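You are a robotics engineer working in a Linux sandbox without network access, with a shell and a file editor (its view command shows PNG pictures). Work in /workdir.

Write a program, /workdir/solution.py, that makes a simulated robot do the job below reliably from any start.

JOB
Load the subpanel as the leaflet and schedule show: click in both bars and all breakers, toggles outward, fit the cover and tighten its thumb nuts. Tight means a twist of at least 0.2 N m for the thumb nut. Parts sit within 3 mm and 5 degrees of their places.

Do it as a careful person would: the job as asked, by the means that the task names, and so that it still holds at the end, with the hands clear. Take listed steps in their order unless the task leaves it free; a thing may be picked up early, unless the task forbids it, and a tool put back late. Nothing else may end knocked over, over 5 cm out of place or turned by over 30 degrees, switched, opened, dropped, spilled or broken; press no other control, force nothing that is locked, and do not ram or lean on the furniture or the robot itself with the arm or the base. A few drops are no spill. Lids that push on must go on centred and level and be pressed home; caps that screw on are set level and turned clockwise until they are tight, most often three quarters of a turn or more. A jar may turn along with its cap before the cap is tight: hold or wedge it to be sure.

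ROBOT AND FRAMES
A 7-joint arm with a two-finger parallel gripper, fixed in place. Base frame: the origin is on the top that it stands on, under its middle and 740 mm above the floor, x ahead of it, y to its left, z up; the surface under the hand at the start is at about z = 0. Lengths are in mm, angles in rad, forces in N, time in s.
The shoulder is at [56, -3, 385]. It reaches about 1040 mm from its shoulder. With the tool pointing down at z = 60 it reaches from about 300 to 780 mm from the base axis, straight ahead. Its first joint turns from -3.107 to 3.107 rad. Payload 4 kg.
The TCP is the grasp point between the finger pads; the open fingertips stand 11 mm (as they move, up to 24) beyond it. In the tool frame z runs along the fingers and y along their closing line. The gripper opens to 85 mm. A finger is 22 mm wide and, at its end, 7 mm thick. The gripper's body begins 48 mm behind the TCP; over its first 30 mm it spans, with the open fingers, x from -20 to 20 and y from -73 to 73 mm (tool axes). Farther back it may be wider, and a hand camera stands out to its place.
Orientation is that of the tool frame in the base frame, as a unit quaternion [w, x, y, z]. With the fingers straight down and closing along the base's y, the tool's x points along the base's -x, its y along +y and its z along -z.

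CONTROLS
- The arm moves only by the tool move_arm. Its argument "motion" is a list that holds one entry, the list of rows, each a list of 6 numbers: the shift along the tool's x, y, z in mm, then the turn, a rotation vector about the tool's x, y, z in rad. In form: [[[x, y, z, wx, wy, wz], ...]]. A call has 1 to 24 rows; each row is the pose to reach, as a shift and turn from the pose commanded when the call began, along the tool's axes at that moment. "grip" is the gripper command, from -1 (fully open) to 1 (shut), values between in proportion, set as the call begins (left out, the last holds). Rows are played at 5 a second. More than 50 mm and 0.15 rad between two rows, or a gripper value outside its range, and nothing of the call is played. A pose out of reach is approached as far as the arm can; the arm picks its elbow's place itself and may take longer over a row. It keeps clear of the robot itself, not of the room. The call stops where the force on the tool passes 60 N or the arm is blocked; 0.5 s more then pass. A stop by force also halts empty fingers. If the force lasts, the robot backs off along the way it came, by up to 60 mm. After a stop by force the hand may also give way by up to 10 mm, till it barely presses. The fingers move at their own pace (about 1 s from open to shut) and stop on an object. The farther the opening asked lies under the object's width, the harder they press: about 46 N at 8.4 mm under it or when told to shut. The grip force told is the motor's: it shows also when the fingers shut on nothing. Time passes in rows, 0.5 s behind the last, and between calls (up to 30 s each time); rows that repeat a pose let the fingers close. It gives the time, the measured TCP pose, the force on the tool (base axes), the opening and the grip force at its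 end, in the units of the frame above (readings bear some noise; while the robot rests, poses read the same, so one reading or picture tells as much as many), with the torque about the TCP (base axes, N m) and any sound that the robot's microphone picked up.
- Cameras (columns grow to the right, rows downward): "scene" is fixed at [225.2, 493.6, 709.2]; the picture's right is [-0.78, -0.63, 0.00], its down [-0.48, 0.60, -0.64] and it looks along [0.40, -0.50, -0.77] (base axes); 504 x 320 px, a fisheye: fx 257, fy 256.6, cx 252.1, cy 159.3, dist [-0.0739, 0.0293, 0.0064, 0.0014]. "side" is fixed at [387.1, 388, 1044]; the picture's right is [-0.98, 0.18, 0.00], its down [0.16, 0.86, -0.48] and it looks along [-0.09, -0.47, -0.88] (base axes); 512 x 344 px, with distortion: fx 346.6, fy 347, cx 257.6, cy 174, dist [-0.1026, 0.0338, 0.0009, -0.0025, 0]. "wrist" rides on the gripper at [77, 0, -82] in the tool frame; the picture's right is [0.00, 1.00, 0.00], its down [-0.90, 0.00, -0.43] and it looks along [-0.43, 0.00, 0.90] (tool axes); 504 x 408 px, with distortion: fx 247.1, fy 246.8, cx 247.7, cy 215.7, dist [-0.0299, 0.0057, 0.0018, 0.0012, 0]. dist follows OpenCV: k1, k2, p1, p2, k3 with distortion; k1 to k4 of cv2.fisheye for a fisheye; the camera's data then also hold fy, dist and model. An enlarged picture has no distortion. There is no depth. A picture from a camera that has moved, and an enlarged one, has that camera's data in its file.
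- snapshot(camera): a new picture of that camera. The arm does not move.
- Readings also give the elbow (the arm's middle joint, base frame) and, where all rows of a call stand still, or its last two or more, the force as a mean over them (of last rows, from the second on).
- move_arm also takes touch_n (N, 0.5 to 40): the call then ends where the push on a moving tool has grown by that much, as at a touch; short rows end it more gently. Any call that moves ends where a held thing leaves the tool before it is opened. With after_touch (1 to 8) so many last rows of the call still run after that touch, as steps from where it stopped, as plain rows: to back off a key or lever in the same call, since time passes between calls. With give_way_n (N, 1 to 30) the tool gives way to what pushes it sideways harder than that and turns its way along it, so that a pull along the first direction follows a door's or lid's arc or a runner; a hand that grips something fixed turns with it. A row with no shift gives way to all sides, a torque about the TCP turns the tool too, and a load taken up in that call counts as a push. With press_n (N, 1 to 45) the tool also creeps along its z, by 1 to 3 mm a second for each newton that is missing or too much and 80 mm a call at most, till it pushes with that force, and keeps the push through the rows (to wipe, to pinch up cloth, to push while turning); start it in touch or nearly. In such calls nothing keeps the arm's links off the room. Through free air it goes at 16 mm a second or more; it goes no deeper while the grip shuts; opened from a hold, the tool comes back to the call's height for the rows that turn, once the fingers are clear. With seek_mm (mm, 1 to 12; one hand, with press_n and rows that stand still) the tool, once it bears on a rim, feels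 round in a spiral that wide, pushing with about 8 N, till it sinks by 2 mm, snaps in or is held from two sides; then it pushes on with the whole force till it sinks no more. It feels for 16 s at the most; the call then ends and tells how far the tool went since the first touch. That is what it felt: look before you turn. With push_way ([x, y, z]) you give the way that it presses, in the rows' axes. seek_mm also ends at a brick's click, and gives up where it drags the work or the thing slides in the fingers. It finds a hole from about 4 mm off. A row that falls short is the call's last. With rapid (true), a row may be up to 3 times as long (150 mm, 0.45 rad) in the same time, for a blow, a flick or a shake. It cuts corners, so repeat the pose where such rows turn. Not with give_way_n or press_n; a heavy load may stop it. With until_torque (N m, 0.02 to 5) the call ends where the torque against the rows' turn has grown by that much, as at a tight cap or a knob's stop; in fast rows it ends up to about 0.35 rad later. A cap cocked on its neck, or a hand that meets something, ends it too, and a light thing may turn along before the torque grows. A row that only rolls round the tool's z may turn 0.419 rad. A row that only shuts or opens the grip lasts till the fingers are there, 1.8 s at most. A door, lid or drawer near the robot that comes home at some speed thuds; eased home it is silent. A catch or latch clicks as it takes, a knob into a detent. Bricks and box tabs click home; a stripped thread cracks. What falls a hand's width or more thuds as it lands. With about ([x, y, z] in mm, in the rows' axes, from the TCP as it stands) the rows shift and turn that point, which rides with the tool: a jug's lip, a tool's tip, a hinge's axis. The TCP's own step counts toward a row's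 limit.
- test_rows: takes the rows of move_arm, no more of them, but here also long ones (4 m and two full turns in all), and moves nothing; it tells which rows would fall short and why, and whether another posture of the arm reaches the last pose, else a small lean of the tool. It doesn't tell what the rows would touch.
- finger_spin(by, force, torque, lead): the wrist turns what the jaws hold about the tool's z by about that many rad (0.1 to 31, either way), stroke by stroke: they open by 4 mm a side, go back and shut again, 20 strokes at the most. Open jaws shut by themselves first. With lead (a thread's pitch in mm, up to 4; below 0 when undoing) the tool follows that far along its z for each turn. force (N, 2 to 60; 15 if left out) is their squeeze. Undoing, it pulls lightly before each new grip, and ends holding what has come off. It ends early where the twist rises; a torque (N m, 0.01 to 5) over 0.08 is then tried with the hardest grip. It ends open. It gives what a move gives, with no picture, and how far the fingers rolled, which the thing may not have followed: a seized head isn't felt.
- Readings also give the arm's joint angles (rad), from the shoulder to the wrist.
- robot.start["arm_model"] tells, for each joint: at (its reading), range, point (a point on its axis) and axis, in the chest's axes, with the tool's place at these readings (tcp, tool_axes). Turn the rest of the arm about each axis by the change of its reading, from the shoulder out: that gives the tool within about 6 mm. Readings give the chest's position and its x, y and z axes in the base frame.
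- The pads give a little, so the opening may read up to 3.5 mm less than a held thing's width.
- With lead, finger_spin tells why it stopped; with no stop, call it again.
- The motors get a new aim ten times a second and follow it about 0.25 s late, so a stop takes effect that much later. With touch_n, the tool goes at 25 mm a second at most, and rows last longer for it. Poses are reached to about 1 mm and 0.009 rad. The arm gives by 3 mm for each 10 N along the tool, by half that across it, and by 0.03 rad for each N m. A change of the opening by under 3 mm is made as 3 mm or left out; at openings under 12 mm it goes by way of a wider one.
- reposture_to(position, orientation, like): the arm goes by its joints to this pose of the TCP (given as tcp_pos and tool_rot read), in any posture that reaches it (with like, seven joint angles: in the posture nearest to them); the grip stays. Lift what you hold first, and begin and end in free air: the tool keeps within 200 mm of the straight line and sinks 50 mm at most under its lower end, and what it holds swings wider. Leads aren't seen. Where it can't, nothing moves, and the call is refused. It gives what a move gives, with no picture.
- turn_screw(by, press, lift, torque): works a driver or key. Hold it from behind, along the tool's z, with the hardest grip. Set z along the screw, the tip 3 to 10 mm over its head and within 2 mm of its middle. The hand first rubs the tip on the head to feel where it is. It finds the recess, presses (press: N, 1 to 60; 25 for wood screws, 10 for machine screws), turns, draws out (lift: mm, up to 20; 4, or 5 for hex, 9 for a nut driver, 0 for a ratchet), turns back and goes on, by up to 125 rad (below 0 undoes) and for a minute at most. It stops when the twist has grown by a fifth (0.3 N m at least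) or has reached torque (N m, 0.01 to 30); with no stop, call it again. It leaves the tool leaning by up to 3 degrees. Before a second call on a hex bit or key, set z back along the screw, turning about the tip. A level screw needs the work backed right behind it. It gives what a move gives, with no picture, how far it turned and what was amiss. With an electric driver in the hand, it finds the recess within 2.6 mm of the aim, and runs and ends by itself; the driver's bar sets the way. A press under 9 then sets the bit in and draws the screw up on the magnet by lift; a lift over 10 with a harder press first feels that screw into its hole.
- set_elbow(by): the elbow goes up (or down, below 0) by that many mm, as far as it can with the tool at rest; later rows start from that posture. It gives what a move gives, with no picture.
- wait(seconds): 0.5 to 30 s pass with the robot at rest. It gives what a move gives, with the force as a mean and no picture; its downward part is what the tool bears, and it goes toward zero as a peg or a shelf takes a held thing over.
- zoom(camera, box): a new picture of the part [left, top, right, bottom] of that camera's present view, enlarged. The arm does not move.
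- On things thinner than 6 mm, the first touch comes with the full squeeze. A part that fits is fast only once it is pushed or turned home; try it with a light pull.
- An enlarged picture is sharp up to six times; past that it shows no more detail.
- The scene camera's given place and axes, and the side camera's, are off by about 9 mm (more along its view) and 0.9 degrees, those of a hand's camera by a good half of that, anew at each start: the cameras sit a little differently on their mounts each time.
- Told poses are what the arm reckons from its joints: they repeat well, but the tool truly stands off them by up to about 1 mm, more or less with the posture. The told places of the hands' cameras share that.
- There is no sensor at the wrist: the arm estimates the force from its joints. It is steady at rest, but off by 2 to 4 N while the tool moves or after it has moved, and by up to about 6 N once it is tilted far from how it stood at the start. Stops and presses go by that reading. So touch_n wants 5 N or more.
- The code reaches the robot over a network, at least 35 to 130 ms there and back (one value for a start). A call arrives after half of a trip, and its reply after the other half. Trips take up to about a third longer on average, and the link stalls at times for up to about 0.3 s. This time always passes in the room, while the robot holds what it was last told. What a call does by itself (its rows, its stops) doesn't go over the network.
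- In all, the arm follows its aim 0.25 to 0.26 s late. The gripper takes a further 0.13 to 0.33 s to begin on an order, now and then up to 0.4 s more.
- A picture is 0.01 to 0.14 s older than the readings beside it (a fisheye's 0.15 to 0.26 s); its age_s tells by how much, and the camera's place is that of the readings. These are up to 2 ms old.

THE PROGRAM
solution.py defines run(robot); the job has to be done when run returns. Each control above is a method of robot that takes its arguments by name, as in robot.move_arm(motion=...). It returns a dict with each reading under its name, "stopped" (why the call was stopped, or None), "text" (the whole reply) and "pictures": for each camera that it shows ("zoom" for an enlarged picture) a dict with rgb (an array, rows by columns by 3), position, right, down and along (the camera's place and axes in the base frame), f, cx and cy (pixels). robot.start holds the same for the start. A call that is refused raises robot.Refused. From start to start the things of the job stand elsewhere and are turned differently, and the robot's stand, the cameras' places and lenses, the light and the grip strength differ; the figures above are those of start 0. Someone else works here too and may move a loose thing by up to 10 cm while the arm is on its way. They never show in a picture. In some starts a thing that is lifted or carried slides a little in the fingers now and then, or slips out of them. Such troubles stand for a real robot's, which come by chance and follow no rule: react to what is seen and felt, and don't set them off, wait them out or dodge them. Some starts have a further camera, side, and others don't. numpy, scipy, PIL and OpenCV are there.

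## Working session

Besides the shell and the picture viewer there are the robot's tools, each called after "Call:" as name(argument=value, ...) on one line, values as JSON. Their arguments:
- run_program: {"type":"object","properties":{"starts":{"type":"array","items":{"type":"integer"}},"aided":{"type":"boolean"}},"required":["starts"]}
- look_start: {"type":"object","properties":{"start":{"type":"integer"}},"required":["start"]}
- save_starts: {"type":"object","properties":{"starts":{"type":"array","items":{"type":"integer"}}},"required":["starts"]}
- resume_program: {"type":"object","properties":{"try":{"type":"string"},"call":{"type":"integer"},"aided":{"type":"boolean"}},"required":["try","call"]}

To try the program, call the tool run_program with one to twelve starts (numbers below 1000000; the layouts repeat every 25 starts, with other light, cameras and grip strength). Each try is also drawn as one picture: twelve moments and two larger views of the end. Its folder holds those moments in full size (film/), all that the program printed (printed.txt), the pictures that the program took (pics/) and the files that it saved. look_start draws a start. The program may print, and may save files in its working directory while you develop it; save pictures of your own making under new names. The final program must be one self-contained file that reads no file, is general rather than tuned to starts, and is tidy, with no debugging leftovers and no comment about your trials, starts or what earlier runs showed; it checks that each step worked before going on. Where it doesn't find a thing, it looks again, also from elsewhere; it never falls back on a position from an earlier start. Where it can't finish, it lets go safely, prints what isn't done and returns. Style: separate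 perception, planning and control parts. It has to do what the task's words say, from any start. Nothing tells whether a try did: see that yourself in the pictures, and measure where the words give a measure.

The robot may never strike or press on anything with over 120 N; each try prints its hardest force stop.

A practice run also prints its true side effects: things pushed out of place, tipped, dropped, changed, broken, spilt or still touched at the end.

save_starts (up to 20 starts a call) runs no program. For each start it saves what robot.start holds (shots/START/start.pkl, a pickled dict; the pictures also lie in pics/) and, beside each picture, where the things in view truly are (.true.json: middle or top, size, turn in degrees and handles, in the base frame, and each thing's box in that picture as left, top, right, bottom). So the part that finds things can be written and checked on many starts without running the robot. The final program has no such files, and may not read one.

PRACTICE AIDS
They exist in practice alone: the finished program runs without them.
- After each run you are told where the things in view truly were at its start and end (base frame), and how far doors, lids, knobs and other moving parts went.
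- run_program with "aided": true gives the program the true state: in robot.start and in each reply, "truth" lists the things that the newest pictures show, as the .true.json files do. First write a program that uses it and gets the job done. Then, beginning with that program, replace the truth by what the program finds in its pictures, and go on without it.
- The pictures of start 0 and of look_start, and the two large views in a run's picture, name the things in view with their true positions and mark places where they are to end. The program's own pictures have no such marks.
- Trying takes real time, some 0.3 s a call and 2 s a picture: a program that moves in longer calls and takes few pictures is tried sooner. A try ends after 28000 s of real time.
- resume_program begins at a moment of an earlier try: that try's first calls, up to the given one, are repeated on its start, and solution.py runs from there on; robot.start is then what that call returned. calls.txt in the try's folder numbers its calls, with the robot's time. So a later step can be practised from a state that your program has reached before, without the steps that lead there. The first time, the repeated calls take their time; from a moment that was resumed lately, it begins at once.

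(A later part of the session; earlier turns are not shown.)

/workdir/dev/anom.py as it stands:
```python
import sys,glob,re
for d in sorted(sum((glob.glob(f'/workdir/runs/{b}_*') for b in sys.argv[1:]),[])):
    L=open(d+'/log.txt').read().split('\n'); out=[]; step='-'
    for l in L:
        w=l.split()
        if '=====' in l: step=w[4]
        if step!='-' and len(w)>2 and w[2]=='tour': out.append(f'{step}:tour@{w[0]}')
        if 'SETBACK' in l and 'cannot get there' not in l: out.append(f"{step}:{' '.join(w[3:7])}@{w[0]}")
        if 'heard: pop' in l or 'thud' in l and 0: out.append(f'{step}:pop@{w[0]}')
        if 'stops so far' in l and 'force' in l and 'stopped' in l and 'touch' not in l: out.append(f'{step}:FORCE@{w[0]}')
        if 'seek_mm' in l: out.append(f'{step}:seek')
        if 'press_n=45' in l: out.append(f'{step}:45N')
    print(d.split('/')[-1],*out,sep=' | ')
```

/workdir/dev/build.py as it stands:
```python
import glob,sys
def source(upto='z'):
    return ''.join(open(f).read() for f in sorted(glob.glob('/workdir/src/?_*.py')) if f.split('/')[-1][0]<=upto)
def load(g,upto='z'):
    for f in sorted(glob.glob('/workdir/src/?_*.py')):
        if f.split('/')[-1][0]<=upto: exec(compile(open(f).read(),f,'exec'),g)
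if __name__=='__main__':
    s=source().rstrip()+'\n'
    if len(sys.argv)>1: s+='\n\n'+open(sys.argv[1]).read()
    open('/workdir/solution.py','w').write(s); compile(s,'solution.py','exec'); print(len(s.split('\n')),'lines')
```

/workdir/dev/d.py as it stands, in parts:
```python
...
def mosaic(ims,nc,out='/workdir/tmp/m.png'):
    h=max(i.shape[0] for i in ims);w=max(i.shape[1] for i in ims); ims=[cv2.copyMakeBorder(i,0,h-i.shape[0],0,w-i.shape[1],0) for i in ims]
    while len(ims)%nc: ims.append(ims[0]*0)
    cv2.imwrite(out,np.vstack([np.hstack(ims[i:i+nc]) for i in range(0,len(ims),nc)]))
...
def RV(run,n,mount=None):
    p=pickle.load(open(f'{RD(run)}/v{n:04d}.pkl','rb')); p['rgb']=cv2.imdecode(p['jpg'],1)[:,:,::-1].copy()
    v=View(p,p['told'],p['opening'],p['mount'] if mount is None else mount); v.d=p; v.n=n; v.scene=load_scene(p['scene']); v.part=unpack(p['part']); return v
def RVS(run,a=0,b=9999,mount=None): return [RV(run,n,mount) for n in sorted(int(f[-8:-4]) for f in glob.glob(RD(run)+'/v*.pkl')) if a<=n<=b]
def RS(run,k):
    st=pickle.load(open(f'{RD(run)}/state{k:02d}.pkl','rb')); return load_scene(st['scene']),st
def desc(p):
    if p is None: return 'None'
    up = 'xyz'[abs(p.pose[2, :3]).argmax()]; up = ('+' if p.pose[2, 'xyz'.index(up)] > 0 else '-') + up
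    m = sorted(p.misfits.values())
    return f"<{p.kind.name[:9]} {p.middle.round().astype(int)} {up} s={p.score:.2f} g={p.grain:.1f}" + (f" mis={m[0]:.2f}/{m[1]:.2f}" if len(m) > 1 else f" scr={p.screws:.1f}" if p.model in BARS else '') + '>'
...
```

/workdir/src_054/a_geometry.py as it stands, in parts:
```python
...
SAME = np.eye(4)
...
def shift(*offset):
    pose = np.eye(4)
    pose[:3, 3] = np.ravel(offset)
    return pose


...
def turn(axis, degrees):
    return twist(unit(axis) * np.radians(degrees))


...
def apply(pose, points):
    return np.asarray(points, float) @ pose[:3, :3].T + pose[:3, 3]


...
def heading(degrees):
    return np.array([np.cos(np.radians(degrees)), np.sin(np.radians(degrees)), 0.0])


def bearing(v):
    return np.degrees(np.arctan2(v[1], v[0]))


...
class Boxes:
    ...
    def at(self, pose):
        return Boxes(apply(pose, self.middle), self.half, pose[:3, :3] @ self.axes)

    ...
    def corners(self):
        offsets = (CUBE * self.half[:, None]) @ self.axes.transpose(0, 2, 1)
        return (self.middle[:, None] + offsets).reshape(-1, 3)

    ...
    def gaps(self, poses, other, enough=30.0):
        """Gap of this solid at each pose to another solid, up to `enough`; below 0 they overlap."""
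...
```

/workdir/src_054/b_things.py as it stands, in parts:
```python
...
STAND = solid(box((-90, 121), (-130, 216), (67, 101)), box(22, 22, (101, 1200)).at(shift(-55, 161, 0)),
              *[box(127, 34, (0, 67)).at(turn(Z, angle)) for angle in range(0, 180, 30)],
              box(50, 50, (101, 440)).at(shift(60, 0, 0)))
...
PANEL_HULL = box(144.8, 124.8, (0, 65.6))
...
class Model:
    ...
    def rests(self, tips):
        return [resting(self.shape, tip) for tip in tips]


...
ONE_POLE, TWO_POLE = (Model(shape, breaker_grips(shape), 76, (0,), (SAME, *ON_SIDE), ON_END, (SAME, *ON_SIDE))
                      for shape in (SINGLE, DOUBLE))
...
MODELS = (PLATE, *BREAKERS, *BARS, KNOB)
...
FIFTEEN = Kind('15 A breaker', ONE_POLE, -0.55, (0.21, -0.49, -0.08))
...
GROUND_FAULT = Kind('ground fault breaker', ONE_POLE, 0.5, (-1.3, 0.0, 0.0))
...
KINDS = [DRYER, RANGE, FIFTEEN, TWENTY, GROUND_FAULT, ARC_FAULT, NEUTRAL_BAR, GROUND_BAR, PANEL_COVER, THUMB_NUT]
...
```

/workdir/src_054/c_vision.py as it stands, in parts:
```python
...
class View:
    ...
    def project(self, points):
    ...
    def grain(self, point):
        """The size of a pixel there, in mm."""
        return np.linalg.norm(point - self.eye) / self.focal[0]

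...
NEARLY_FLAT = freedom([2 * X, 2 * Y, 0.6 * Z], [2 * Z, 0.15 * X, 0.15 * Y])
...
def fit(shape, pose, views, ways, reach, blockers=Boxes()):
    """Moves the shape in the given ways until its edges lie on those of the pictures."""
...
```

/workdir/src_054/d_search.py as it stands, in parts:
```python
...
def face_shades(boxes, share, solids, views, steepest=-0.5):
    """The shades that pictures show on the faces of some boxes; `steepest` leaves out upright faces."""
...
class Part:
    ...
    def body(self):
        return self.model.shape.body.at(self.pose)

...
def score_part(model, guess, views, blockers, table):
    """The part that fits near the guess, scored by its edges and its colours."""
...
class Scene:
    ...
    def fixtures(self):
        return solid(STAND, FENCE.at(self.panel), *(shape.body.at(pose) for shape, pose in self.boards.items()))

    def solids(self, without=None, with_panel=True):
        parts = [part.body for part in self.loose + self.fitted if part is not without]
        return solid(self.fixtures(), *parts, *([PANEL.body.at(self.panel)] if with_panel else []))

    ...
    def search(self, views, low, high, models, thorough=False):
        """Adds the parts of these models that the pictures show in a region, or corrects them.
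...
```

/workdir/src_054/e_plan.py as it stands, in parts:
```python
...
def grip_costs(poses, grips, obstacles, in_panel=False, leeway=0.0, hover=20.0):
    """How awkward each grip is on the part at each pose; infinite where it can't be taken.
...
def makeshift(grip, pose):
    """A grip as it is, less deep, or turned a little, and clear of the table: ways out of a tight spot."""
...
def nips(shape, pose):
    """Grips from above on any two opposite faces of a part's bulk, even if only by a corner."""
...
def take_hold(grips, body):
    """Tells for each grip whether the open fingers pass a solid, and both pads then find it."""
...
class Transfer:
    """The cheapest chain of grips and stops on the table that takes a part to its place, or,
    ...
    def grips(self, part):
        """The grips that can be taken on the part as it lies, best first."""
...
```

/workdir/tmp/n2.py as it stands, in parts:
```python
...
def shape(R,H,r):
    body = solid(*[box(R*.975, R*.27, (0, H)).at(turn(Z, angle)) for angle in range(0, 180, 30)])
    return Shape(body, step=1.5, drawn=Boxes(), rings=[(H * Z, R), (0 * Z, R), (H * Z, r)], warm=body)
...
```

```bash
cd /workdir && cat dev/t_plan.py | head -40; cat dev/t_drop.py | head -40; cat dev/x_drop3.py; cat src/a_geometry.py | sed -n 95,213p
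```

```text
from d import *
from t_scene import NAMES
B=pickle.load(open('tmp/big.pkl','rb'))
def truth_scene(s,flip=0):
    sc=Scene(None); sc.panel=true_pose(s,'subpanel'); sc.boards={LEAFLET:B[s]['leaf'] if s in B else sc.panel@shift(0,215,0),SCHEDULE_BOARD:sc.panel@shift(-375,272,0)}
    for t in truth_things(s):
        if t['name'] not in NAMES: continue
        k=NAMES[t['name']]; m=k.model; r=m.rests(m.lying)[0 if t["tilt"]<45 else 1 if m in BARS else 1+flip]
        yaw=t['yaw']+(180*flip if m in BARS else 0)
        sc.loose.append(Part(m,shift(*t['centre'][:2],0)@turn(Z,yaw)@r,1,{k:0}))
    return sc
def chain(tr,pose,model=None):
    out=[]
    for i in range(5):
        g=tr.grips(Part(tr.model,pose))
        if not g: return out+['FAIL'],pose
        g=g[0]; p,last=tr.targets(g)[0]; t=lambda T:int(round(np.degrees(np.arccos(-(T@g.pose)[2,2]))))
        out.append(f"{g.width:.0f}:{t(pose)}>{t(p)}"); pose=p
        if last: return out,pose
if __name__=='__main__':
  for s in (list(map(int,sys.argv[1:])) or range(25)):
    sc=truth_scene(s); out=[]; t0=time.time()
    for pl in PLACES:
        if pl.kind is THUMB_NUT: sc.loose.append(Part(KNOB,sc.panel@shift(400,180,0),1,{THUMB_NUT:0}))
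        c=[p for p in sc.loose if p.kind is pl.kind]
        if not c: out.append('-'); continue
        p=min(c,key=lambda p:grip_costs(p.pose,p.model.grips,sc.solids(p)).min()); tr=Transfer(sc,p,pl); ch,pose=chain(tr,p.pose); out.append(','.join(map(str,ch)))
        sc.loose.remove(p); p.pose=tr.goals[0]; sc.fitted.append(p)
    print(s,round(time.time()-t0),' '.join(out))
import re,sys,glob,pickle,numpy as np
for d in sorted(sum([glob.glob(f'/workdir/runs/{r}_*') for r in sys.argv[1:]],[])):
    L=open(d+'/log.txt').read().split('\n'); t0=p0=None; path=0
    try: panel=pickle.load(open(d+'/state00.pkl','rb'))['scene']['panel']
    except: continue
    for i,l in enumerate(L):
        m=re.match(r' *(\d+) +(\d+) +\. (\S+).* p \[([^\]]*)\]',l)
        if m: p=np.array(m[4].split(),float); t=int(m[2]); pp=p
        if 'pick_up ->' in l: t0,p0=t,p; g=l.split('->')[1].split('cpu')[0]
        if m and 'held thing left' in l and t0:
            q=(np.linalg.inv(panel)@np.r_[p,1])[:3]
            print(d[-11:],m[1],g,f'dt={t-t0} dist={np.linalg.norm(p-p0):.0f} rows={m[3]}',re.search('in row (\d+)',l)[1],'panel',q.round())
# dev hook: let parts fall right over their place
_click = Job.click_in
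def click_in(self, target, panel):
    k = DEV['step']; arm = self.arm; h = CFG['heights'].pop(k, None)
    if h is not None:
        arm.settle(shift(76 * Z) @ target @ arm.held.pose); arm.settle(shift(h * Z) @ target @ arm.held.pose); log('DROP', h)
        held = arm.held; arm.set_fingers(held.opening(True)); arm.slide(shift(60 * Z) @ arm.aim); arm.set_fingers(0); arm.held = held
        arm.play([arm.aim])
    return _click(self, target, panel)
Job.click_in = click_in
wrap(Scout, 'rummage', lambda s, m, spot, n: (spot.round(), n), lambda s, r, *a: (desc(r), r and r.lodged))
wrap(Job, 'look_for_fallen', lambda s: '', lambda s, r: len(s.astray))
wrap(Job, 'press_again', lambda s, p, n: desc(p), lambda s, r, *a: r)


CUBE = np.array(list(itertools.product((-1.0, 1.0), repeat=3)))


class Boxes:
    """A solid made of boxes, each with its middle, half sizes and axes."""

    def __init__(self, middle=(), half=(), axes=None):
        self.middle = np.reshape(middle, (-1, 3)).astype(float)
        self.half = np.reshape(half, (-1, 3)).astype(float)
        self.axes = np.tile(np.eye(3), (len(self), 1, 1)) if axes is None else axes

    def __len__(self):
        return len(self.middle)

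    def __getitem__(self, which):
        return Boxes(self.middle[which], self.half[which], self.axes[which].reshape(-1, 3, 3))

    def __add__(self, other):
        return Boxes(np.vstack([self.middle, other.middle]), np.vstack([self.half, other.half]),
                     np.vstack([self.axes, other.axes]))

    def at(self, pose):
        return Boxes(apply(pose, self.middle), self.half, pose[:3, :3] @ self.axes)

    def grown(self, margin):
        return Boxes(self.middle, self.half + margin, self.axes)

    def corners(self):
        offsets = (CUBE * self.half[:, None]) @ self.axes.transpose(0, 2, 1)
        return (self.middle[:, None] + offsets).reshape(-1, 3)

    def faces(self, share):
        """Nine points on the middle part of each face, and the face's normal at each."""
        spots = np.array([np.roll([side, a, b], axis) for axis in range(3) for side in (-1, 1)
                          for a in (-share, 0, share) for b in (-share, 0, share)])
        normals = np.trunc(spots) @ self.axes.transpose(0, 2, 1)
        points = self.middle[:, None] + (spots * self.half[:, None]) @ self.axes.transpose(0, 2, 1) + 0.2 * normals
        return points.reshape(-1, 3), normals.reshape(-1, 3)

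    def local(self, points):
        """Points (p, 3) in each box's own frame: (boxes, 3, p)."""
        return self.axes.transpose(0, 2, 1) @ (points.T - self.middle[..., None])

    def distance(self, points):
        """Distance of each point from each box: (boxes, p)."""
        return np.linalg.norm(np.maximum(abs(self.local(points)) - self.half[..., None], 0), axis=1)

    def pierced(self, starts, ends):
        """How far along each line it last leaves the solid, as a share of the line; 0 if it misses."""
        start = self.local(starts)
        way = self.local(ends) - start + 1e-9
        centre, spread = -start / way, self.half[..., None] / abs(way)
        enter, leave = (centre - spread).max(1), (centre + spread).min(1)
        return np.where((enter < leave) & (enter < 1), leave, 0).max(0, initial=0)

    def hide(self, points, eye):
        """Tells for each point whether the solid lies between it and the eye."""
        return self.pierced(points, eye[None]) > 0

    def top(self, points):
        """How high the solid reaches above each point."""
        return 2000 * self.pierced(points, points + 2000 * Z)

    def gaps(self, poses, other, enough=30.0):
        """Gap of this solid at each pose to another solid, up to `enough`; below 0 they overlap."""
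        poses = np.reshape(poses, (-1, 4, 4))
        if len(poses) > 200:
            return np.concatenate([self.gaps(poses[k:k + 200], other, enough) for k in range(0, len(poses), 200)])
        result = np.full(len(poses), float(enough))
        middle = self.middle @ poses[:, :3, :3].transpose(0, 2, 1) + poses[:, None, :3, 3]
        reach = np.linalg.norm(self.half, axis=1) + enough
        low, high = (middle - reach[:, None]).min((0, 1)), (middle + reach[:, None]).max((0, 1))
        extent = (abs(other.axes) @ other.half[:, :, None])[..., 0]
        other = other[((other.middle + extent > low) & (other.middle - extent < high)).all(1)]
        if not len(other):
            return result
        near = other.distance(middle.reshape(-1, 3)).reshape(len(other), len(poses), -1) < reach
        j, n, i = np.nonzero(near)
        back = other.axes[j].transpose(0, 2, 1)
        offset = (back @ (middle[n, i] - other.middle[j])[..., None])[..., 0]
        axes = back @ poses[n, :3, :3] @ self.axes[i]
        np.minimum.at(result, n, separation(offset, axes, self.half[i], other.half[j], enough))
        return result


def separation(offset, axes, half, fixed_half, enough):
    """Separating-axis gap of pairs of boxes; the first is given in the frame of the second."""
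    size = abs(axes)
    gap = np.maximum(
        (abs(offset) - fixed_half - np.einsum('nij,nj->ni', size, half)).max(1),
        (abs(np.einsum('nij,ni->nj', axes, offset)) - half - np.einsum('nij,ni->nj', size, fixed_half)).max(1))
    close = gap < enough
    t, r, s, a, b = offset[close, :, None], axes[close], size[close], fixed_half[close, :, None], half[close, None]
    p, q = [1, 2, 0], [2, 0, 1]
    crossed = (abs(t[:, q] * r[:, p] - t[:, p] * r[:, q]) - a[:, p] * s[:, q] - a[:, q] * s[:, p]
               - b[:, :, p] * s[:, :, q] - b[:, :, q] * s[:, :, p])
    sine = np.sqrt(np.maximum(1 - r * r, 1e-9))
    gap[close] = np.maximum(gap[close], np.where(sine > 0.05, crossed / sine, -np.inf).max((1, 2)))
    return gap


def box(x, y, z):
    """One box from its three spans; a single number stands for a span about zero."""
    spans = np.array([(-s, s) if np.isscalar(s) else s for s in (x, y, z)], float)
    return Boxes(spans.mean(1), abs(spans[:, 1] - spans[:, 0]) / 2)


def solid(*parts):
    return sum(parts, Boxes())


def mirrored(boxes, axis):
    """The solid together with its mirror image across the plane normal to an axis."""
    flip = np.diag(1 - 2 * axis)
    return boxes + Boxes(boxes.middle @ flip, boxes.half, flip @ boxes.axes @ flip)
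```

```bash
cd /workdir && cat > tmp/a5.py <<'E'
import sys; sys.path.insert(0,'/workdir/dev')
from d import *
run,n=sys.argv[1],int(sys.argv[2])
sc,st=RS(run,n); sc.loose=[]
rng=np.random.default_rng(0)
model=ONE_POLE
T=Transfer(sc,Part(model,sc.panel),None)
obst=sc.solids(); hull=sc.fixtures()+PANEL_HULL.at(sc.panel)
res=[]; t0=time.time()
im=np.full((1000,900,3),255,np.uint8); f=lambda p:(int(p[0]+200),int(650-p[1]))
for B,col in ((STAND,(128,128,128)),(PANEL_HULL.at(sc.panel),(255,0,0)),*[(s.body.at(p),(0,128,128)) for s,p in sc.boards.items()]):
    for c in B.corners().reshape(-1,8,3): cv2.polylines(im,[cv2.convexHull(np.array([f(p) for p in c]))],True,col,1)
while time.time()-t0<240:
    r=rng.uniform(110,330); a=rng.uniform(-110,110); spot=np.array([60,0,0])+r*heading(a)
    if rng.random()<.35: spot=apply(sc.panel,[rng.uniform(-230,230),rng.uniform(-210,260),0])
    pose=shift(spot)@turn(Z,rng.uniform(0,360))@model.rests(model.lying)[rng.integers(1,3)]
    part=Part(model,pose,1,{FIFTEEN:0})
    if part.body.gaps(SAME,hull)[0]<0: continue
    g=T.grips(part); res.append((pose,len(g)))
    cv2.circle(im,f(part.middle),4,(0,0,255) if not g else (0,160,0) if len(g)>3 else (0,200,255),-1)
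pickle.dump(res,open(f'tmp/map_{run}.pkl','wb')); print(len(res),sum(n==0 for _,n in res))
cv2.imwrite(f'tmp/map_{run}.png',im)
E
python tmp/a5.py 054_start437 6 & python tmp/a5.py 054_start436 6; wait; python -c "
import cv2,numpy as np
cv2.imwrite('/workdir/tmp/m.png',cv2.resize(np.hstack([cv2.imread(f'/workdir/tmp/map_054_start{s}.png') for s in (437,436)]),None,fx=.75,fy=.75,interpolation=cv2.INTER_AREA))"
```

```text
256 23
481 34
```

View /workdir/tmp/m.png

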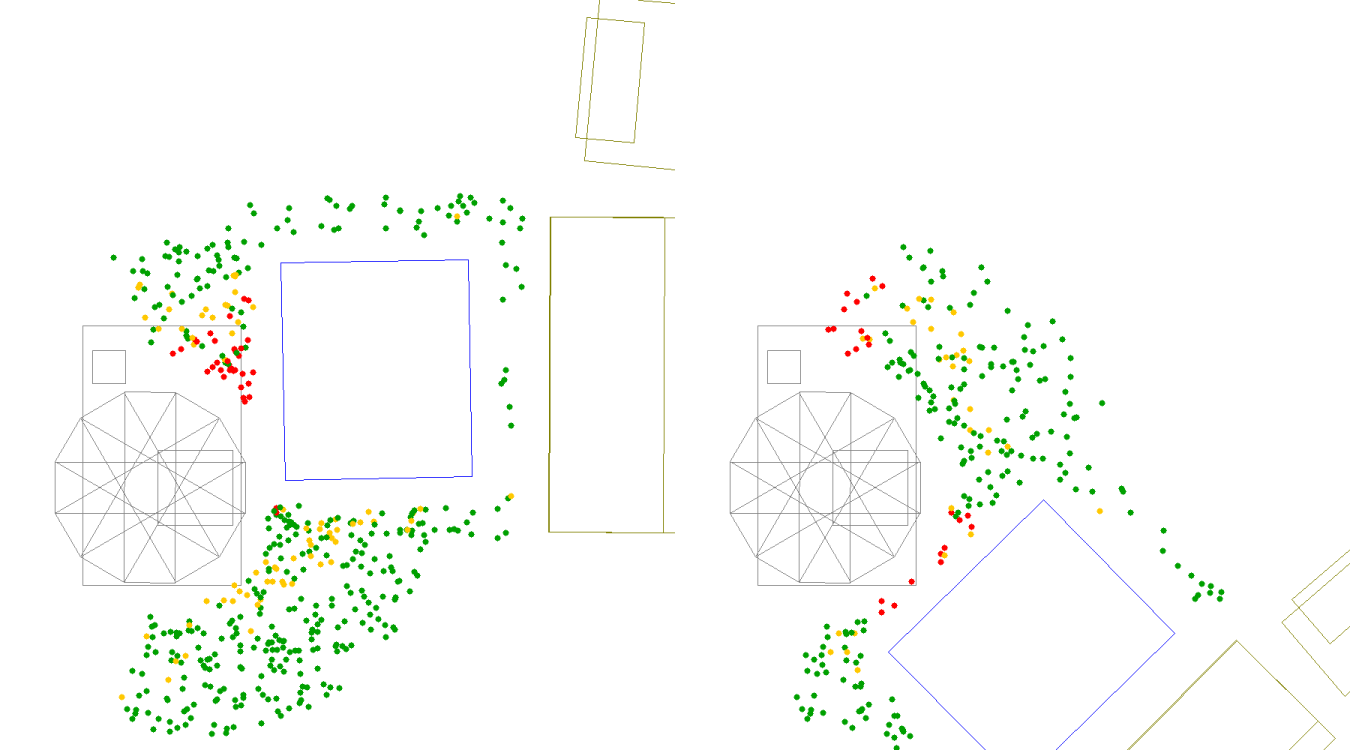

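```bash
cd /workdir && cat > tmp/a6.py <<'E'
import sys; sys.path.insert(0,'/workdir/dev')
from d import *
run,n=sys.argv[1],int(sys.argv[2])
sc,st=RS(run,n); sc.loose=[]
model=ONE_POLE; shape=model.shape
T=Transfer(sc,Part(model,sc.panel),None)
res=[p for p,n in pickle.load(open(f'tmp/map_{run}.pkl','rb')) if n==0]
if '437' in run:
    v=RVS(run,632,635)[0]; res=[p.pose for p in v.scene.loose if p.kind is FIFTEEN]+res
rng=np.random.default_rng(0)
for pose in res[:16]:
    t0=time.time()
    base=nips(shape,pose); t1=time.time()
    others=[v for k in rng.permutation(len(base))[:1500] for v in makeshift(base[k],pose)]; t2=time.time()
    c=grip_costs(pose,others,T.obstacles,False,1.2)[0]; ok=np.flatnonzero(np.isfinite(c))
    good=[others[k] for k in ok]; h=take_hold(good,shape.body) if good else np.zeros(0,bool)
    print(apply(pose,shape.middle).round(),round(bearing(pose[:3,0])),len(base),len(others),len(ok),h.sum(),f'{t1-t0:.1f} {t2-t1:.1f} {time.time()-t2:.1f}',sorted({(int(g.width),int(g.play)) for g,k in zip(good,h) if k}),flush=True)
E
python tmp/a6.py 054_start437 6 > tmp/o1.txt & python tmp/a6.py 054_start436 6 > tmp/o2.txt; wait; cut -c1-170 tmp/o1.txt tmp/o2.txt
```

```text
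[116. 223.  12.] 79 2790 41184 1485 0 0.2 4.2 0.5 []
[ 90. 167.  12.] -176 2790 40650 20 6 0.2 4.2 0.4 [(76, 2), (76, 5)]
[ 59. 197.  12.] -152 2790 41539 45 9 0.2 4.5 0.3 [(76, 2), (76, 5), (76, 8), (76, 11), (76, 14)]
[ 87. 195.  12.] -31 2790 41312 20 0 0.2 4.3 0.4 []
[131. 250.  12.] -111 2790 41172 237 0 0.2 4.2 0.4 []
[123. 152.  12.] -44 2790 41438 0 0 0.2 4.3 0.4 []
[ 81. 205.  12.] 153 2790 41346 67 13 0.2 4.2 0.4 [(76, 2), (76, 5), (76, 8), (76, 9), (76, 11)]
[113. 157.  12.] 76 2790 40858 0 0 0.2 4.2 0.4 []
[126. 252.  12.] -174 2790 40909 729 4 0.2 4.2 0.6 [(38, 9), (76, 14)]
[112. 155.  12.] -56 2790 41336 0 0 0.2 4.6 0.4 []
[ 84. 160.  12.] -24 2790 40930 0 0 0.2 4.1 0.4 []
[119. 175.  12.] -19 2790 40963 12 0 0.2 4.1 0.5 []
[ 30. 178.  12.] -143 2790 41229 0 0 0.2 4.2 0.3 []
[105. 163.  12.] 53 2790 40768 0 0 0.2 4.3 0.4 []
[107. 157.  12.] 146 2790 41644 2 0 0.2 4.5 0.4 []
[107. 228.  12.] -11 2790 41452 248 1 0.2 4.3 0.4 [(76, 9)]
[ 116. -125.   12.] -60 2790 41125 16 0 0.2 4.1 0.5 []
[ 43. 248.  12.] -16 2790 41359 0 0 0.2 4.3 0.4 []
[ 154. -100.   12.] -161 2790 41539 0 0 0.2 4.7 0.5 []
[  4. 210.  12.] 111 2790 41312 0 0 0.2 4.3 0.3 []
[  76. -167.   12.] 153 2790 41172 91 0 0.2 4.1 0.4 []
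[  76. -151.   12.] -66 2790 41438 152 0 0.2 4.3 0.5 []
[191. -38.  12.] 136 2790 41346 530 0 0.2 4.3 0.5 []
[  92. -157.   12.] -119 2790 40858 1 0 0.2 4.2 0.4 []
[ 29. 258.  12.] 81 2790 40909 0 0 0.2 4.4 0.5 []
[ 59. 191.  12.] -52 2790 41336 1 0 0.3 4.5 0.3 []
[155. -88.  12.] 97 2790 40930 1 0 0.2 4.0 0.5 []
[ 63. 279.  12.] -27 2790 41369 156 0 0.2 4.1 0.4 []
[ 30. 178.  12.] -143 2790 41229 0 0 0.2 4.3 0.3 []
[ 25. 237.  12.] -113 2790 40768 1 0 0.2 4.6 0.3 []
[159. -81.  12.] 22 2790 41644 19 0 0.2 4.4 0.5 []
[ 76. 268.  12.] 49 2790 41452 911 0 0.2 4.2 0.4 []
```

```bash
cd /workdir && python dev/anom.py 054 2>&1 | grep -v "no room" | cut -c1-170 | head -70
```

```text
054_start430 | 0:seek | 1:seek | 2:it is no longer@202 | 2:45N | 6:it slipped out of@417 | 11:it slipped out of@645 | 11:45N | 13:it slipped out of@746
054_start431 | 0:seek | 2:45N
054_start432 | 3:45N | 3:45N | 7:tour@450
054_start433 | 2:it slipped out of@244 | 5:it slipped out of@445 | 8:the fingers met something@578 | 8:the fingers met something@607 | 11:the fingers did not@755 | 12:tou
054_start436 | 2:it slipped out of@211 | 2:it slipped out of@236 | 7:it slipped out of@500 | 7:it is no longer@511 | 13:it slipped out of@797 | 13:it slipped out of@815 |
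054_start438 | 0:it is no longer@78 | 3:seek
054_start439 | 1:seek | 3:it is no longer@246 | 7:it is no longer@477 | 11:45N
```

```bash
cd /workdir && cat > tmp/a7.py <<'E'
import re,glob,numpy as np
rows=[]
for f in sorted(glob.glob('runs/04[569]_*/log.txt')+glob.glob('runs/054_*/log.txt')):
    last=None
    for l in open(f):
        m=re.search(r'inspect -> <(.{9}) \[(.*)\] (..) s=(\S+) g=(\S+) mis=(\S+)/(\S+)>',l)
        if m: last=(f[5:17],l.split()[0],m[1],m[3],float(m[4]),float(m[6]),float(m[7]))
        if 'pick_up <' in l and last: rows.append(last); last=None
print(len(rows)); s=np.array([r[4] for r in rows]); d=np.array([r[6]-r[5] for r in rows])
print(np.percentile(s,[0,1,2,5,10,25,50]),np.percentile(d,[0,1,2,5,10,25,50]))
for r in sorted(rows,key=lambda r:r[6]-r[5])[:14]: print(r)
print()
for r in sorted(rows,key=lambda r:r[4])[:12]: print(r)
E
python tmp/a7.py
```

```text
487
[0.33   0.4886 0.5072 0.54   0.57   0.61   0.65  ] [0.01   0.0572 0.2372 0.27   0.29   0.52   1.28  ]
('049_start407', '475', 'ground fa', '+z', 0.62, 0.4, 0.41)
('049_start400', '474', 'ground fa', '+z', 0.6, 0.36, 0.37)
('045_start337', '375', 'ground fa', '+z', 0.59, 0.37, 0.4)
('049_start403', '278', 'ground fa', '+z', 0.57, 0.47, 0.5)
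('046_start371', '417', 'ground fa', '+z', 0.6, 0.45, 0.49)
('054_start435', '426', 'ground fa', '+y', 0.33, 0.38, 0.44)
('046_start342', '506', 'ground fa', '+z', 0.62, 0.29, 0.47)
('054_start431', '637', 'arc fault', '+z', 0.6, 0.53, 0.72)
('054_start432', '495', 'ground fa', '+z', 0.63, 0.22, 0.42)
('054_start430', '466', 'ground fa', '-y', 0.64, 0.39, 0.62)
('045_start333', '297', 'ground fa', '-y', 0.73, 0.17, 0.41)
('049_start405', '417', 'ground fa', '-y', 0.68, 0.31, 0.55)
('049_start402', '806', 'arc fault', '+z', 0.67, 0.44, 0.69)
('045_start336', '286', 'ground fa', '-y', 0.61, 0.17, 0.42)

('054_start435', '426', 'ground fa', '+y', 0.33, 0.38, 0.44)
('049_start407', '81', 'range bre', '+y', 0.37, 0.68, 0.97)
('054_start439', '675', 'arc fault', '+y', 0.4, 0.22, 0.74)
('049_start416', '618', '20 A brea', '+z', 0.46, 0.58, 1.05)
('046_start360', '413', 'ground fa', '-y', 0.48, 0.25, 0.55)
('045_start349', '412', 'ground fa', '-y', 0.49, 0.35, 0.6)
('049_start401', '756', '20 A brea', '+y', 0.49, 0.44, 1.71)
('045_start349', '636', 'arc fault', '+y', 0.5, 0.28, 0.75)
('049_start406', '232', '15 A brea', '-y', 0.5, 0.05, 1.65)
('054_start437', '629', '15 A brea', '-y', 0.5, 0.27, 1.26)
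('045_start337', '335', '15 A brea', '-y', 0.51, 0.04, 1.69)
('045_start337', '298', '15 A brea', '-y', 0.52, 0.1, 1.6)
```

```bash
cd /workdir && cat > tmp/a8.py <<'E'
import sys; sys.path.insert(0,'/workdir/dev')
from d import *
import re
rows=[]
for f in sorted(glob.glob('runs/04[569]_*/log.txt')+glob.glob('runs/054_*/log.txt')+glob.glob('runs/035_*/log.txt')):
    last=None
    for l in open(f):
        m=re.search(r'inspect -> <(.{9}) \[(.*)\] (..) s=(\S+) g=(\S+) mis=(\S+)/(\S+)>',l)
        if m: last=(f.split('/')[1],int(l.split()[0]),m[1],m[3],np.array(m[2].split(),float),float(m[7])-float(m[6]))
        if 'pick_up <' in l and last: rows.append(last); last=None
data=[]
for run,n,name,up,mid,margin in rows:
    try:
        V=[RV(run,n-1),RV(run,n)]; nxt=RVS(run,n+1,n+8)[0]
    except Exception as e: continue
    sc=nxt.scene; part=min(sc.loose,key=lambda p:np.linalg.norm(p.middle-mid))
    if np.linalg.norm(part.middle-mid)>3: continue
    bl=sc.solids(without=part); boxes=part.body
    body=face_shades(boxes[:2],0.6,boxes+bl,V,0.5); tog=face_shades(boxes[2:3],0.45,boxes+bl,V)
    v=V[1]; c=v.project(apply(part.pose,[[0,0,55.]]))[0]; h=int(36/v.grain(part.middle))
    crop=cv2.resize(cv2.getRectSubPix(v.rgb[:,:,::-1].copy(),(2*h,2*h),tuple(map(float,c))),(150,150))
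    data.append(dict(run=run,n=n,name=name,up=up,margin=margin,body=body,tog=tog,table=sc.table,crop=crop,pose=part.pose))
pickle.dump(data,open('tmp/kinds.pkl','wb'))
W=[d for d in data if d['name'][:3] in('gro','arc')]
ims=[]
for name in ('gro','arc'):
  for d in sorted([d for d in W if d['name'][:3]==name],key=lambda d:d['margin'])[:16]:
    im=d['crop'].copy(); cv2.putText(im,f"{name} {d['margin']:.2f}",(2,12),0,.45,(0,0,255),1); ims.append(im)
mosaic(ims,8)
for name in ('gro','arc'):
  for up in (True,False):
    D=np.array([np.median(d['tog'],0)-np.median(d['body'],0) for d in W if d['name'][:3]==name and (d['up']=='+z')==up and len(d['tog'])])
    print(name,up,len(D)); print(np.percentile(D,[0,5,50,95,100],axis=0).T)
E
python tmp/a8.py
```

```text
gro True 12
[[-0.7  -0.69 -0.26 -0.2  -0.19]
 [-0.1  -0.09 -0.07 -0.03 -0.02]
 [-0.02 -0.02 -0.01 -0.01 -0.01]]
gro False 105
[[-1.3  -1.26 -1.08 -0.79 -0.07]
 [-0.13 -0.1  -0.04  0.09  0.41]
 [-0.04 -0.03 -0.01 -0.    0.07]]
arc True 14
[[-0.36 -0.35 -0.23 -0.06 -0.05]
 [-0.29 -0.27 -0.2  -0.15 -0.14]
 [-0.27 -0.26 -0.21 -0.14 -0.14]]
arc False 87
[[-0.86 -0.8  -0.68 -0.53  0.  ]
 [-0.35 -0.3  -0.24 -0.15  0.  ]
 [-0.36 -0.33 -0.3  -0.25  0.  ]]
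```

View /workdir/tmp/m.png

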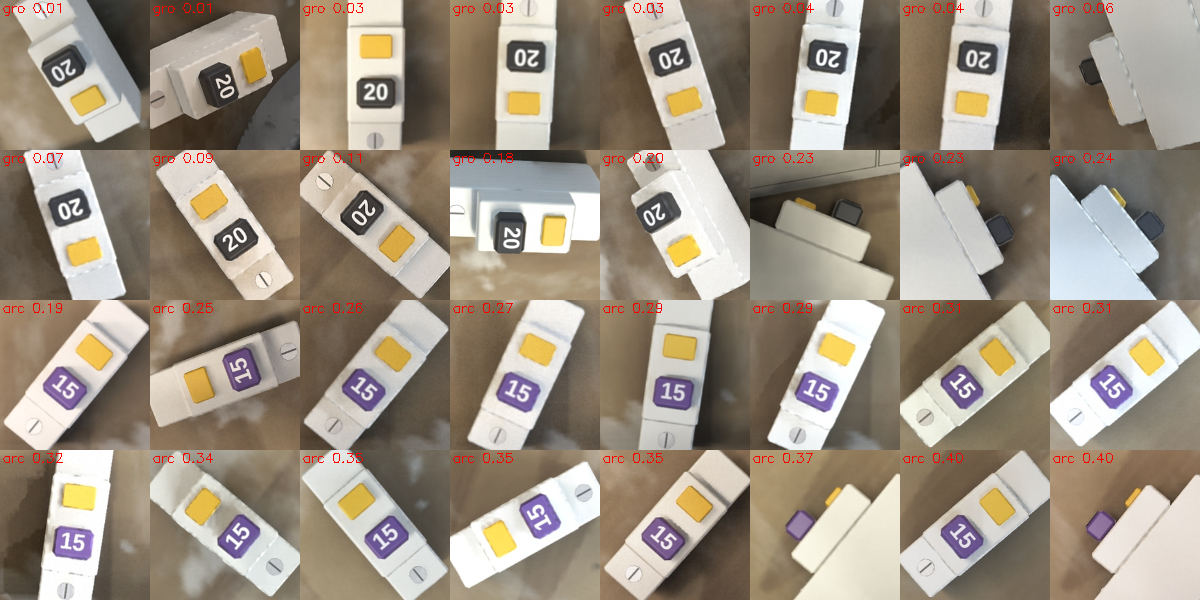

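```bash
cd /workdir && sed -i "s/tog=face_shades(boxes\[2:3\],0.45,boxes+bl,V)/tog=face_shades(boxes[2:3],0.45,boxes+bl,V); tog2=face_shades(boxes[2:3],0.7,boxes+bl,V)/; s/body=body,tog=tog,/body=body,tog=tog,tog2=tog2,model=MODELS.index(part.model),/" tmp/a8.py && python tmp/a8.py >/dev/null && cat > tmp/a9.py <<'E'
import sys; sys.path.insert(0,'/workdir/dev')
from d import *
data=pickle.load(open('tmp/kinds.pkl','rb'))
def feat(d,mode):
    t=d['tog'] if mode<2 else np.vstack([d['tog'],d['tog2']])
    if mode%2: t=t[t[:,0]<=np.median(t[:,0])]
    return np.median(t,0)-np.median(d['body'],0)
for mode in (0,1,3):
    print('mode',mode); M=[]
    for d in data:
        if not len(d['tog']) or not len(d['body']): continue
        mis={}
        for kind in (k for k in KINDS if k.model is MODELS[d['model']]):
            seen,due=np.array([feat(d,mode),kind.toggle])*[.4,1,2]
            mis[kind.name[:9]]=abs(np.median(d['body'][:,0])-d['table'][0]-kind.lightness)+np.linalg.norm(seen-due*np.clip(seen@due/(due@due),.6,1.6))
        own=mis.pop(d['name']); M.append((min(mis.values())-own,own,d['name'],d['up'],d['run'],d['n']))
    M.sort(); print([f'{m[0]:.2f} {m[2][:3]}{m[3]} {m[4][-3:]}' for m in M[:10]], np.percentile([m[1] for m in M],[50,90,99]))
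for name in sorted({d['name'] for d in data}):
    for up in (True,False):
        D=np.array([feat(d,3) for d in data if d['name']==name and (d['up']=='+z')==up and len(d['tog']) and len(d['body'])])
        if len(D): print(name,up,len(D),*np.percentile(D,[5,50,95],axis=0).T)
V=[RV('054_start435',425),RV('054_start435',426)]; sc=RVS('054_start435',427,430)[0].scene
part=min(sc.loose,key=lambda p:np.linalg.norm(p.middle-[41,276,12])); bl=sc.solids(without=part)
for yaw in (0,180): print(desc(score_part(part.model,part.pose@turn(Z,yaw),V,bl,sc.table)))
for n in (429,442,456):
    v=RV('054_start435',n); sc=v.scene; part=[p for p in sc.loose if p.score<.34 and p.kind is GROUND_FAULT][0]; bl=sc.solids(without=part)
    for yaw in (0,180):
        f=fit(part.model.shape,part.pose@turn(Z,yaw),[v],NEARLY_FLAT,5,bl); print(n,yaw,round(f.score,2),round(f.weight),desc(score_part(part.model,part.pose@turn(Z,yaw),[v],bl,sc.table)))
E
python tmp/a9.py
```

```text
mode 0
['-0.03 arc+y 203', '0.00 gro+z 400', '0.02 gro+z 407', '0.04 gro+z 102', '0.04 gro+z 337', '0.04 gro+z 403', '0.04 gro+z 221', '0.05 gro+z 371', '0.06 gro+z 203', '0.07 gro+y 435'] [0.16 0.31 0.49]
mode 1
['-0.09 arc+y 203', '0.12 gro+z 407', '0.12 gro+z 102', '0.13 gro+z 221', '0.14 gro+z 337', '0.14 gro+z 403', '0.15 gro+z 203', '0.18 gro+z 371', '0.19 gro+y 435', '0.20 gro+z 400'] [0.15 0.29 0.5 ]
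mode 3
['-0.20 arc+y 203', '0.21 gro+z 400', '0.21 gro+z 371', '0.22 gro+y 435', '0.23 gro+z 203', '0.24 gro+z 102', '0.24 gro+z 403', '0.25 gro-y 211', '0.25 gro+z 407', '0.25 gro+z 342'] [0.15 0.28 0.5 ]
15 A brea True 19 [0.13 0.26 0.4 ] [-0.89 -0.77 -0.66] [-0.09 -0.08 -0.08]
15 A brea False 156 [-0.01  0.15  0.23] [-0.71 -0.6  -0.42] [-0.1  -0.09 -0.07]
20 A brea True 17 [-0.45 -0.31 -0.13] [0.83 0.92 1.01] [-0.42 -0.4  -0.35]
20 A brea False 139 [-0.63 -0.48 -0.36] [0.72 0.84 0.95] [-0.39 -0.34 -0.28]
arc fault True 14 [-0.48 -0.43 -0.37] [-0.36 -0.3  -0.27] [-0.36 -0.33 -0.3 ]
arc fault False 87 [-0.92 -0.78 -0.62] [-0.29 -0.24 -0.13] [-0.33 -0.29 -0.25]
dryer bre True 12 [0.12 0.3  0.37] [-0.19 -0.14 -0.12] [0.32 0.33 0.37]
dryer bre False 46 [-0.14  0.    0.12] [-0.18 -0.13 -0.06] [0.28 0.34 0.38]
ground fa True 12 [-1.02 -0.98 -0.88] [-0.1  -0.06 -0.01] [-0.03 -0.02 -0.01]
ground fa False 105 [-1.35 -1.19 -0.94] [-0.09 -0.03  0.11] [-0.02 -0.01  0.  ]
range bre True 3 [-0.02  0.05  0.1 ] [1.02 1.05 1.1 ] [-0.04 -0.01 -0.01]
range bre False 52 [-0.43 -0.32 -0.17] [0.91 1.05 1.21] [-0.08 -0.05  0.  ]
<ground fa [ 37 275  12] +y s=0.57 g=0.4 mis=0.45/0.67>
<ground fa [ 37 275  12] -y s=0.69 g=0.4 mis=0.16/0.51>
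429 0 0.85 884 <ground fa [ 37 275  12] +y s=0.69 g=0.2 mis=0.34/0.34>
429 180 0.85 885 <ground fa [ 37 275  12] -y s=0.69 g=0.2 mis=0.34/0.34>
442 0 0.65 721 <ground fa [ 29 490  12] +y s=0.54 g=0.2 mis=0.28/0.51>
442 180 0.83 1107 <ground fa [ 29 490  12] -y s=0.71 g=0.2 mis=0.04/0.35>
456 0 0.57 571 <20 A brea [ 28 490  34] +z s=0.44 g=0.2 mis=0.50/0.74>
456 180 0.66 793 <ground fa [ 28 490  34] +z s=0.60 g=0.2 mis=0.22/0.60>
```

```bash
cd /workdir && cat > tmp/a10.py <<'E'
import sys; sys.path.insert(0,'/workdir/dev')
from d import *
import re
data=pickle.load(open('tmp/kinds.pkl','rb'))
for d in data:
    if d['run'].endswith('203') and d['name'][:3]=='arc': print(d['run'],d['n'],d['up'],len(d['tog']),len(d['tog2']),d['margin'])
mosaic([cv2.resize(d['crop'],(300,300)) for d in data if d['run'].endswith('203') and d['name'][:3]=='arc'],3)
out=[]
for f in sorted(glob.glob('runs/04[69]_*/log.txt')+glob.glob('runs/054_*/log.txt')):
    last=None; run=f.split('/')[1]
    for l in open(f):
        m=re.search(r'pick_up <(.{9}) \[(.*)\] (..) s=(\S+) g=(\S+) mis',l)
        if m: last=np.array(m[2].split(),float)
        if 'fit take' in l and last is not None:
            v=RV(run,int(l.split()[0])); sc=v.scene; part=min(sc.loose,key=lambda p:np.linalg.norm(p.middle-last)); last=None
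            bl=sc.solids(without=part); a=fit(part.model.shape,part.pose,[v],NEARLY_FLAT,5,bl)
            if a.score<.35: continue
            b=fit(part.model.shape,a.pose@turn(Z,180),[v],NEARLY_FLAT,5,bl)
            sa,sb=(score_part(part.model,x.pose,[v],bl,sc.table) for x in (a,b))
            out.append((run,v.n,part.kind.name[:3],part.pose[2,2]>.9,b.weight/a.weight,b.score-a.score,sb.score-sa.score,sb.misfits.get(part.kind,9)-sa.misfits.get(part.kind,9)))
pickle.dump(out,open('tmp/flip.pkl','wb'))
for up in (True,False):
    o=[x for x in out if x[3]==up]; print(up,len(o))
    for j in (4,5,6): print(j,np.percentile([x[j] for x in o],[0,5,50,95,100]),[(x[0][-3:],x[1],x[2],round(x[j],2)) for x in sorted(o,key=lambda x:-x[j])[:6]])
E
python tmp/a10.py
```

```text
035_start203 479 +y 18 18 0.44000000000000006
035_start203 488 +y 18 18 0.6100000000000001
035_start203 608 +y 18 18 0.53
True 310
4 [0.4  0.52 0.65 0.75 1.4 ] [('435', 456, 'gro', np.float64(1.4)), ('431', 318, 'gro', np.float64(0.82)), ('402', 351, '15 ', np.float64(0.79)), ('405', 301, 'gro', np.float64(0.79)), ('407', 478, 'gro', np.float64(0.78)), ('437', 523, '15 ', np.float64(0.77))]
5 [-0.21 -0.16 -0.11 -0.08  0.09] [('435', 456, 'gro', np.float64(0.09)), ('437', 523, '15 ', np.float64(-0.06)), ('402', 351, '15 ', np.float64(-0.06)), ('437', 487, '15 ', np.float64(-0.07)), ('431', 640, 'arc', np.float64(-0.07)), ('431', 318, 'gro', np.float64(-0.07))]
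6 [-0.34 -0.28 -0.17 -0.07  0.16] [('435', 456, 'gro', np.float64(0.16)), ('401', 689, 'arc', np.float64(0.0)), ('431', 640, 'arc', np.float64(-0.03)), ('406', 255, '15 ', np.float64(-0.03)), ('403', 641, 'arc', np.float64(-0.04)), ('406', 510, 'arc', np.float64(-0.04))]
False 453
4 [0.39 0.52 0.8  0.96 1.55] [('435', 442, 'gro', np.float64(1.55)), ('341', 588, 'ran', np.float64(1.24)), ('418', 682, 'ran', np.float64(1.06)), ('435', 708, 'ran', np.float64(1.02)), ('430', 723, '20 ', np.float64(1.01)), ('360', 599, 'ran', np.float64(1.01))]
5 [-0.22 -0.17 -0.09 -0.02  0.18] [('435', 442, 'gro', np.float64(0.18)), ('341', 588, 'ran', np.float64(0.09)), ('418', 682, 'ran', np.float64(0.02)), ('435', 708, 'ran', np.float64(0.01)), ('400', 344, '15 ', np.float64(0.01)), ('360', 599, 'ran', np.float64(0.01))]
6 [-0.37 -0.28 -0.18 -0.02  0.18] [('435', 442, 'gro', np.float64(0.18)), ('341', 588, 'ran', np.float64(0.1)), ('400', 698, 'arc', np.float64(0.02)), ('418', 682, 'ran', np.float64(0.01)), ('342', 672, 'arc', np.float64(0.01)), ('400', 344, '15 ', np.float64(0.01))]
```

View /workdir/tmp/m.png

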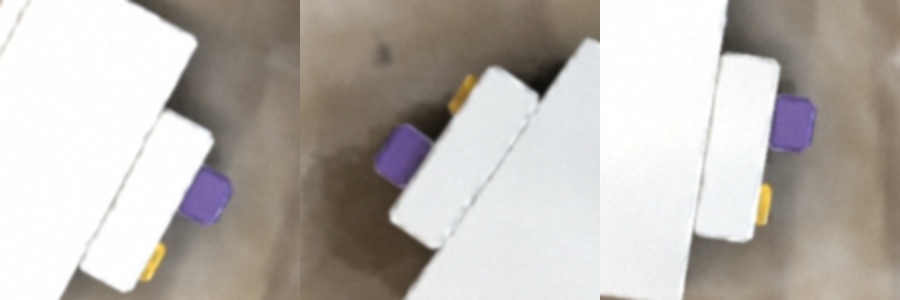

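```bash
cd /workdir && grep -H "heard.*pop" runs/0[345]*/log.txt | sed 's/runs.//; s/.log.txt//; s/  */ /g; s/ q \[[^]]*\]//; s/Tz [^ ]* //' | cut -c1-170 | head -30; cat dev/ed.py; sed -n 178,224p src/c_vision.py
```

```text
033_start101: 824 1402 . 5 press_n=10 push_way= seek_mm=3 p [285.4 -53.8 72.8] F [-0.2 7.2 8.8] op 14.0 el 637 the tool went since the first touch: [-3.3, -1.3, 0.6] hear
033_start101: 896 1586 . 1 p [295.7 178.5 64.5] F [-1.7 2.2 4.6] op 14.0 el 673 heard: pop stops so far: 1, the hardest at 60 N
035_start209: 440 845 . 5 press_n=10 push_way= seek_mm=3 p [217. 146.2 90. ] F [ 0.4 -0.7 -0.1] op 42.0 el 705 the tool went since the first touch: [-1.8, 1.1, 0.4] heard
035_start209: 455 869 . 1 p [220.2 143.4 96.1] F [-1.4 5.2 -5.2] op 42.0 el 708 heard: pop
035_start209: 460 883 . 1 p [219.2 144.6 96.2] F [ 0.2 1.7 -1.9] op 42.0 el 708 heard: pop
035_start213: 601 1155 . 5 press_n=10 push_way= seek_mm=3 p [361.5 207.1 89. ] F [ 0.7 2.8 -0.4] op 42.0 el 702 the tool went since the first touch: [-0.8, -2.7, 0.5] hea
045_start329: 440 856 . 5 press_n=10 push_way= seek_mm=3 p [260.7 291.6 87.4] F [-1.4 -0.3 3.6] op 41.9 el 700 the tool went since the first touch: [2.0, -0.4, 0.5] heard
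046_start339: 344 724 . 5 press_n=10 push_way= seek_mm=3 p [301.1 282.1 86.1] F [-4.3 3.8 5.1] op 42.0 el 571 the tool went since the first touch: [0.4, -1.7, -1.2] heard
046_start339: 387 776 . 2 p [290.3 355.2 62.1] F [-0.8 -0.6 9.2] op 14.0 el 666 heard: pop
048_start340: 713 1499 . 3 p [340.5 -7.7 103.6] F [-0.8 -0.2 -0.2] op 42.1 el 720 heard: pop stops so far: 1, the hardest at 60 N
054_start435: 504 994 . 2 p [236.4 191. 84.4] F [-0.7 3.3 -1.7] op 42.1 el 704 heard: pop
def sub(f,a,b,n=1):
    f='/workdir/'+f if '/' in f else __import__('glob').glob(f'/workdir/src/{f}_*.py')[0]
    s=open(f).read(); assert s.count(a)>=1,(f,a); assert n!=1 or s.count(a)==1,(f,a,s.count(a)); open(f,'w').write(s.replace(a,b))
def between(f,a,b,new):
    f='/workdir/'+f if '/' in f else __import__('glob').glob(f'/workdir/src/{f}_*.py')[0]
    s=open(f).read(); assert s.count(a)==1,(a,s.count(a)); i=s.index(a); j=s.index(b,i+1) if b else len(s); open(f,'w').write(s[:i]+new+s[j:])
class Fit:
    pose: np.ndarray
    score: float = 0.0      # the share of the visible edges that the pictures bear out
    seen: float = 0.0       # how many edge points were visible, against all in the shape's outline
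    weight: float = 0.0     # how many pixels of edge speak for it, beyond what chance gives


def fit(shape, pose, views, ways, reach, blockers=Boxes()):
    """Moves the shape in the given ways until its edges lie on those of the pictures."""
    result, total = Fit(pose), np.zeros(ways.shape[1])
    for window in [reach] + [w for w in (3.0, 1.2) if w < reach]:
        found = [find_edges(shape, result.pose, view, 1.3 * window, blockers) for view in views]
        if not any(found):
            return Fit(result.pose)
        edges = Edges.joined([part for part in found if part])
        pivot = apply(result.pose, shape.middle)
        slopes = edges.slopes(pivot) @ ways
        start, spread = scan(edges, slopes, window) if window == reach > 1.5 else (None, window / 3)
        change = settle(edges, slopes, spread, start, total)
        total += change
        motion = ways @ change
        matched = edges.match(slopes @ change, 0.4)[1]
        result = Fit(shift(motion[:3]) @ about(pivot, twist(motion[3:])) @ result.pose, matched.mean(),
                     len(slopes) / shape.outline.sum(), (matched - 0.3) @ edges.length)
    return result


def fit_in_hand(shape, grip, was_up, view, blockers):
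    """Where a part lies between the pads, and whether it has slid there. Unless it has, its slant and
    its height along `was_up` (in its own frame) are known from the table that it was taken off."""
    pose, closing = view.tool @ inverse(grip.pose), view.tool[:3, 1]
    up = pose[:3, :3] @ was_up
    level = np.cross(closing, up)
    unmoved = fit(shape, pose, [view], freedom([2 * level, 0.6 * up, 0.5 * closing],
                                               [0.15 * closing, 0.3 * up, 0.15 * level]), 4, blockers)
    ways = freedom([2 * level, 2 * up, 0.5 * closing], [2.5 * closing, 0.4 * up, 0.4 * level])
    pinch = apply(view.tool, (fingertip(grip.width) - 7) * Z)
    guesses = [shift(-drop * unit(Z - closing * closing[2])) @ about(pinch, turn(closing, angle)) @ pose
               for drop in range(0, 36, 5) for angle in np.r_[-45:46:7.5]]
    fits = [fit(shape, guess, [view], ways, 4, blockers) for guess in guesses
            if shape.body.at(guess).distance(pinch[None]).min() < 9]
    moved = max(fits, key=lambda each: each.weight, default=unmoved)
    distance, angle = difference(moved.pose @ shift(shape.middle), unmoved.pose @ shift(shape.middle))
    slid = moved.weight > (1.35 if distance > 3 or angle > 7 else 2.2) * unmoved.weight + 20
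    return moved if slid else unmoved, slid
```

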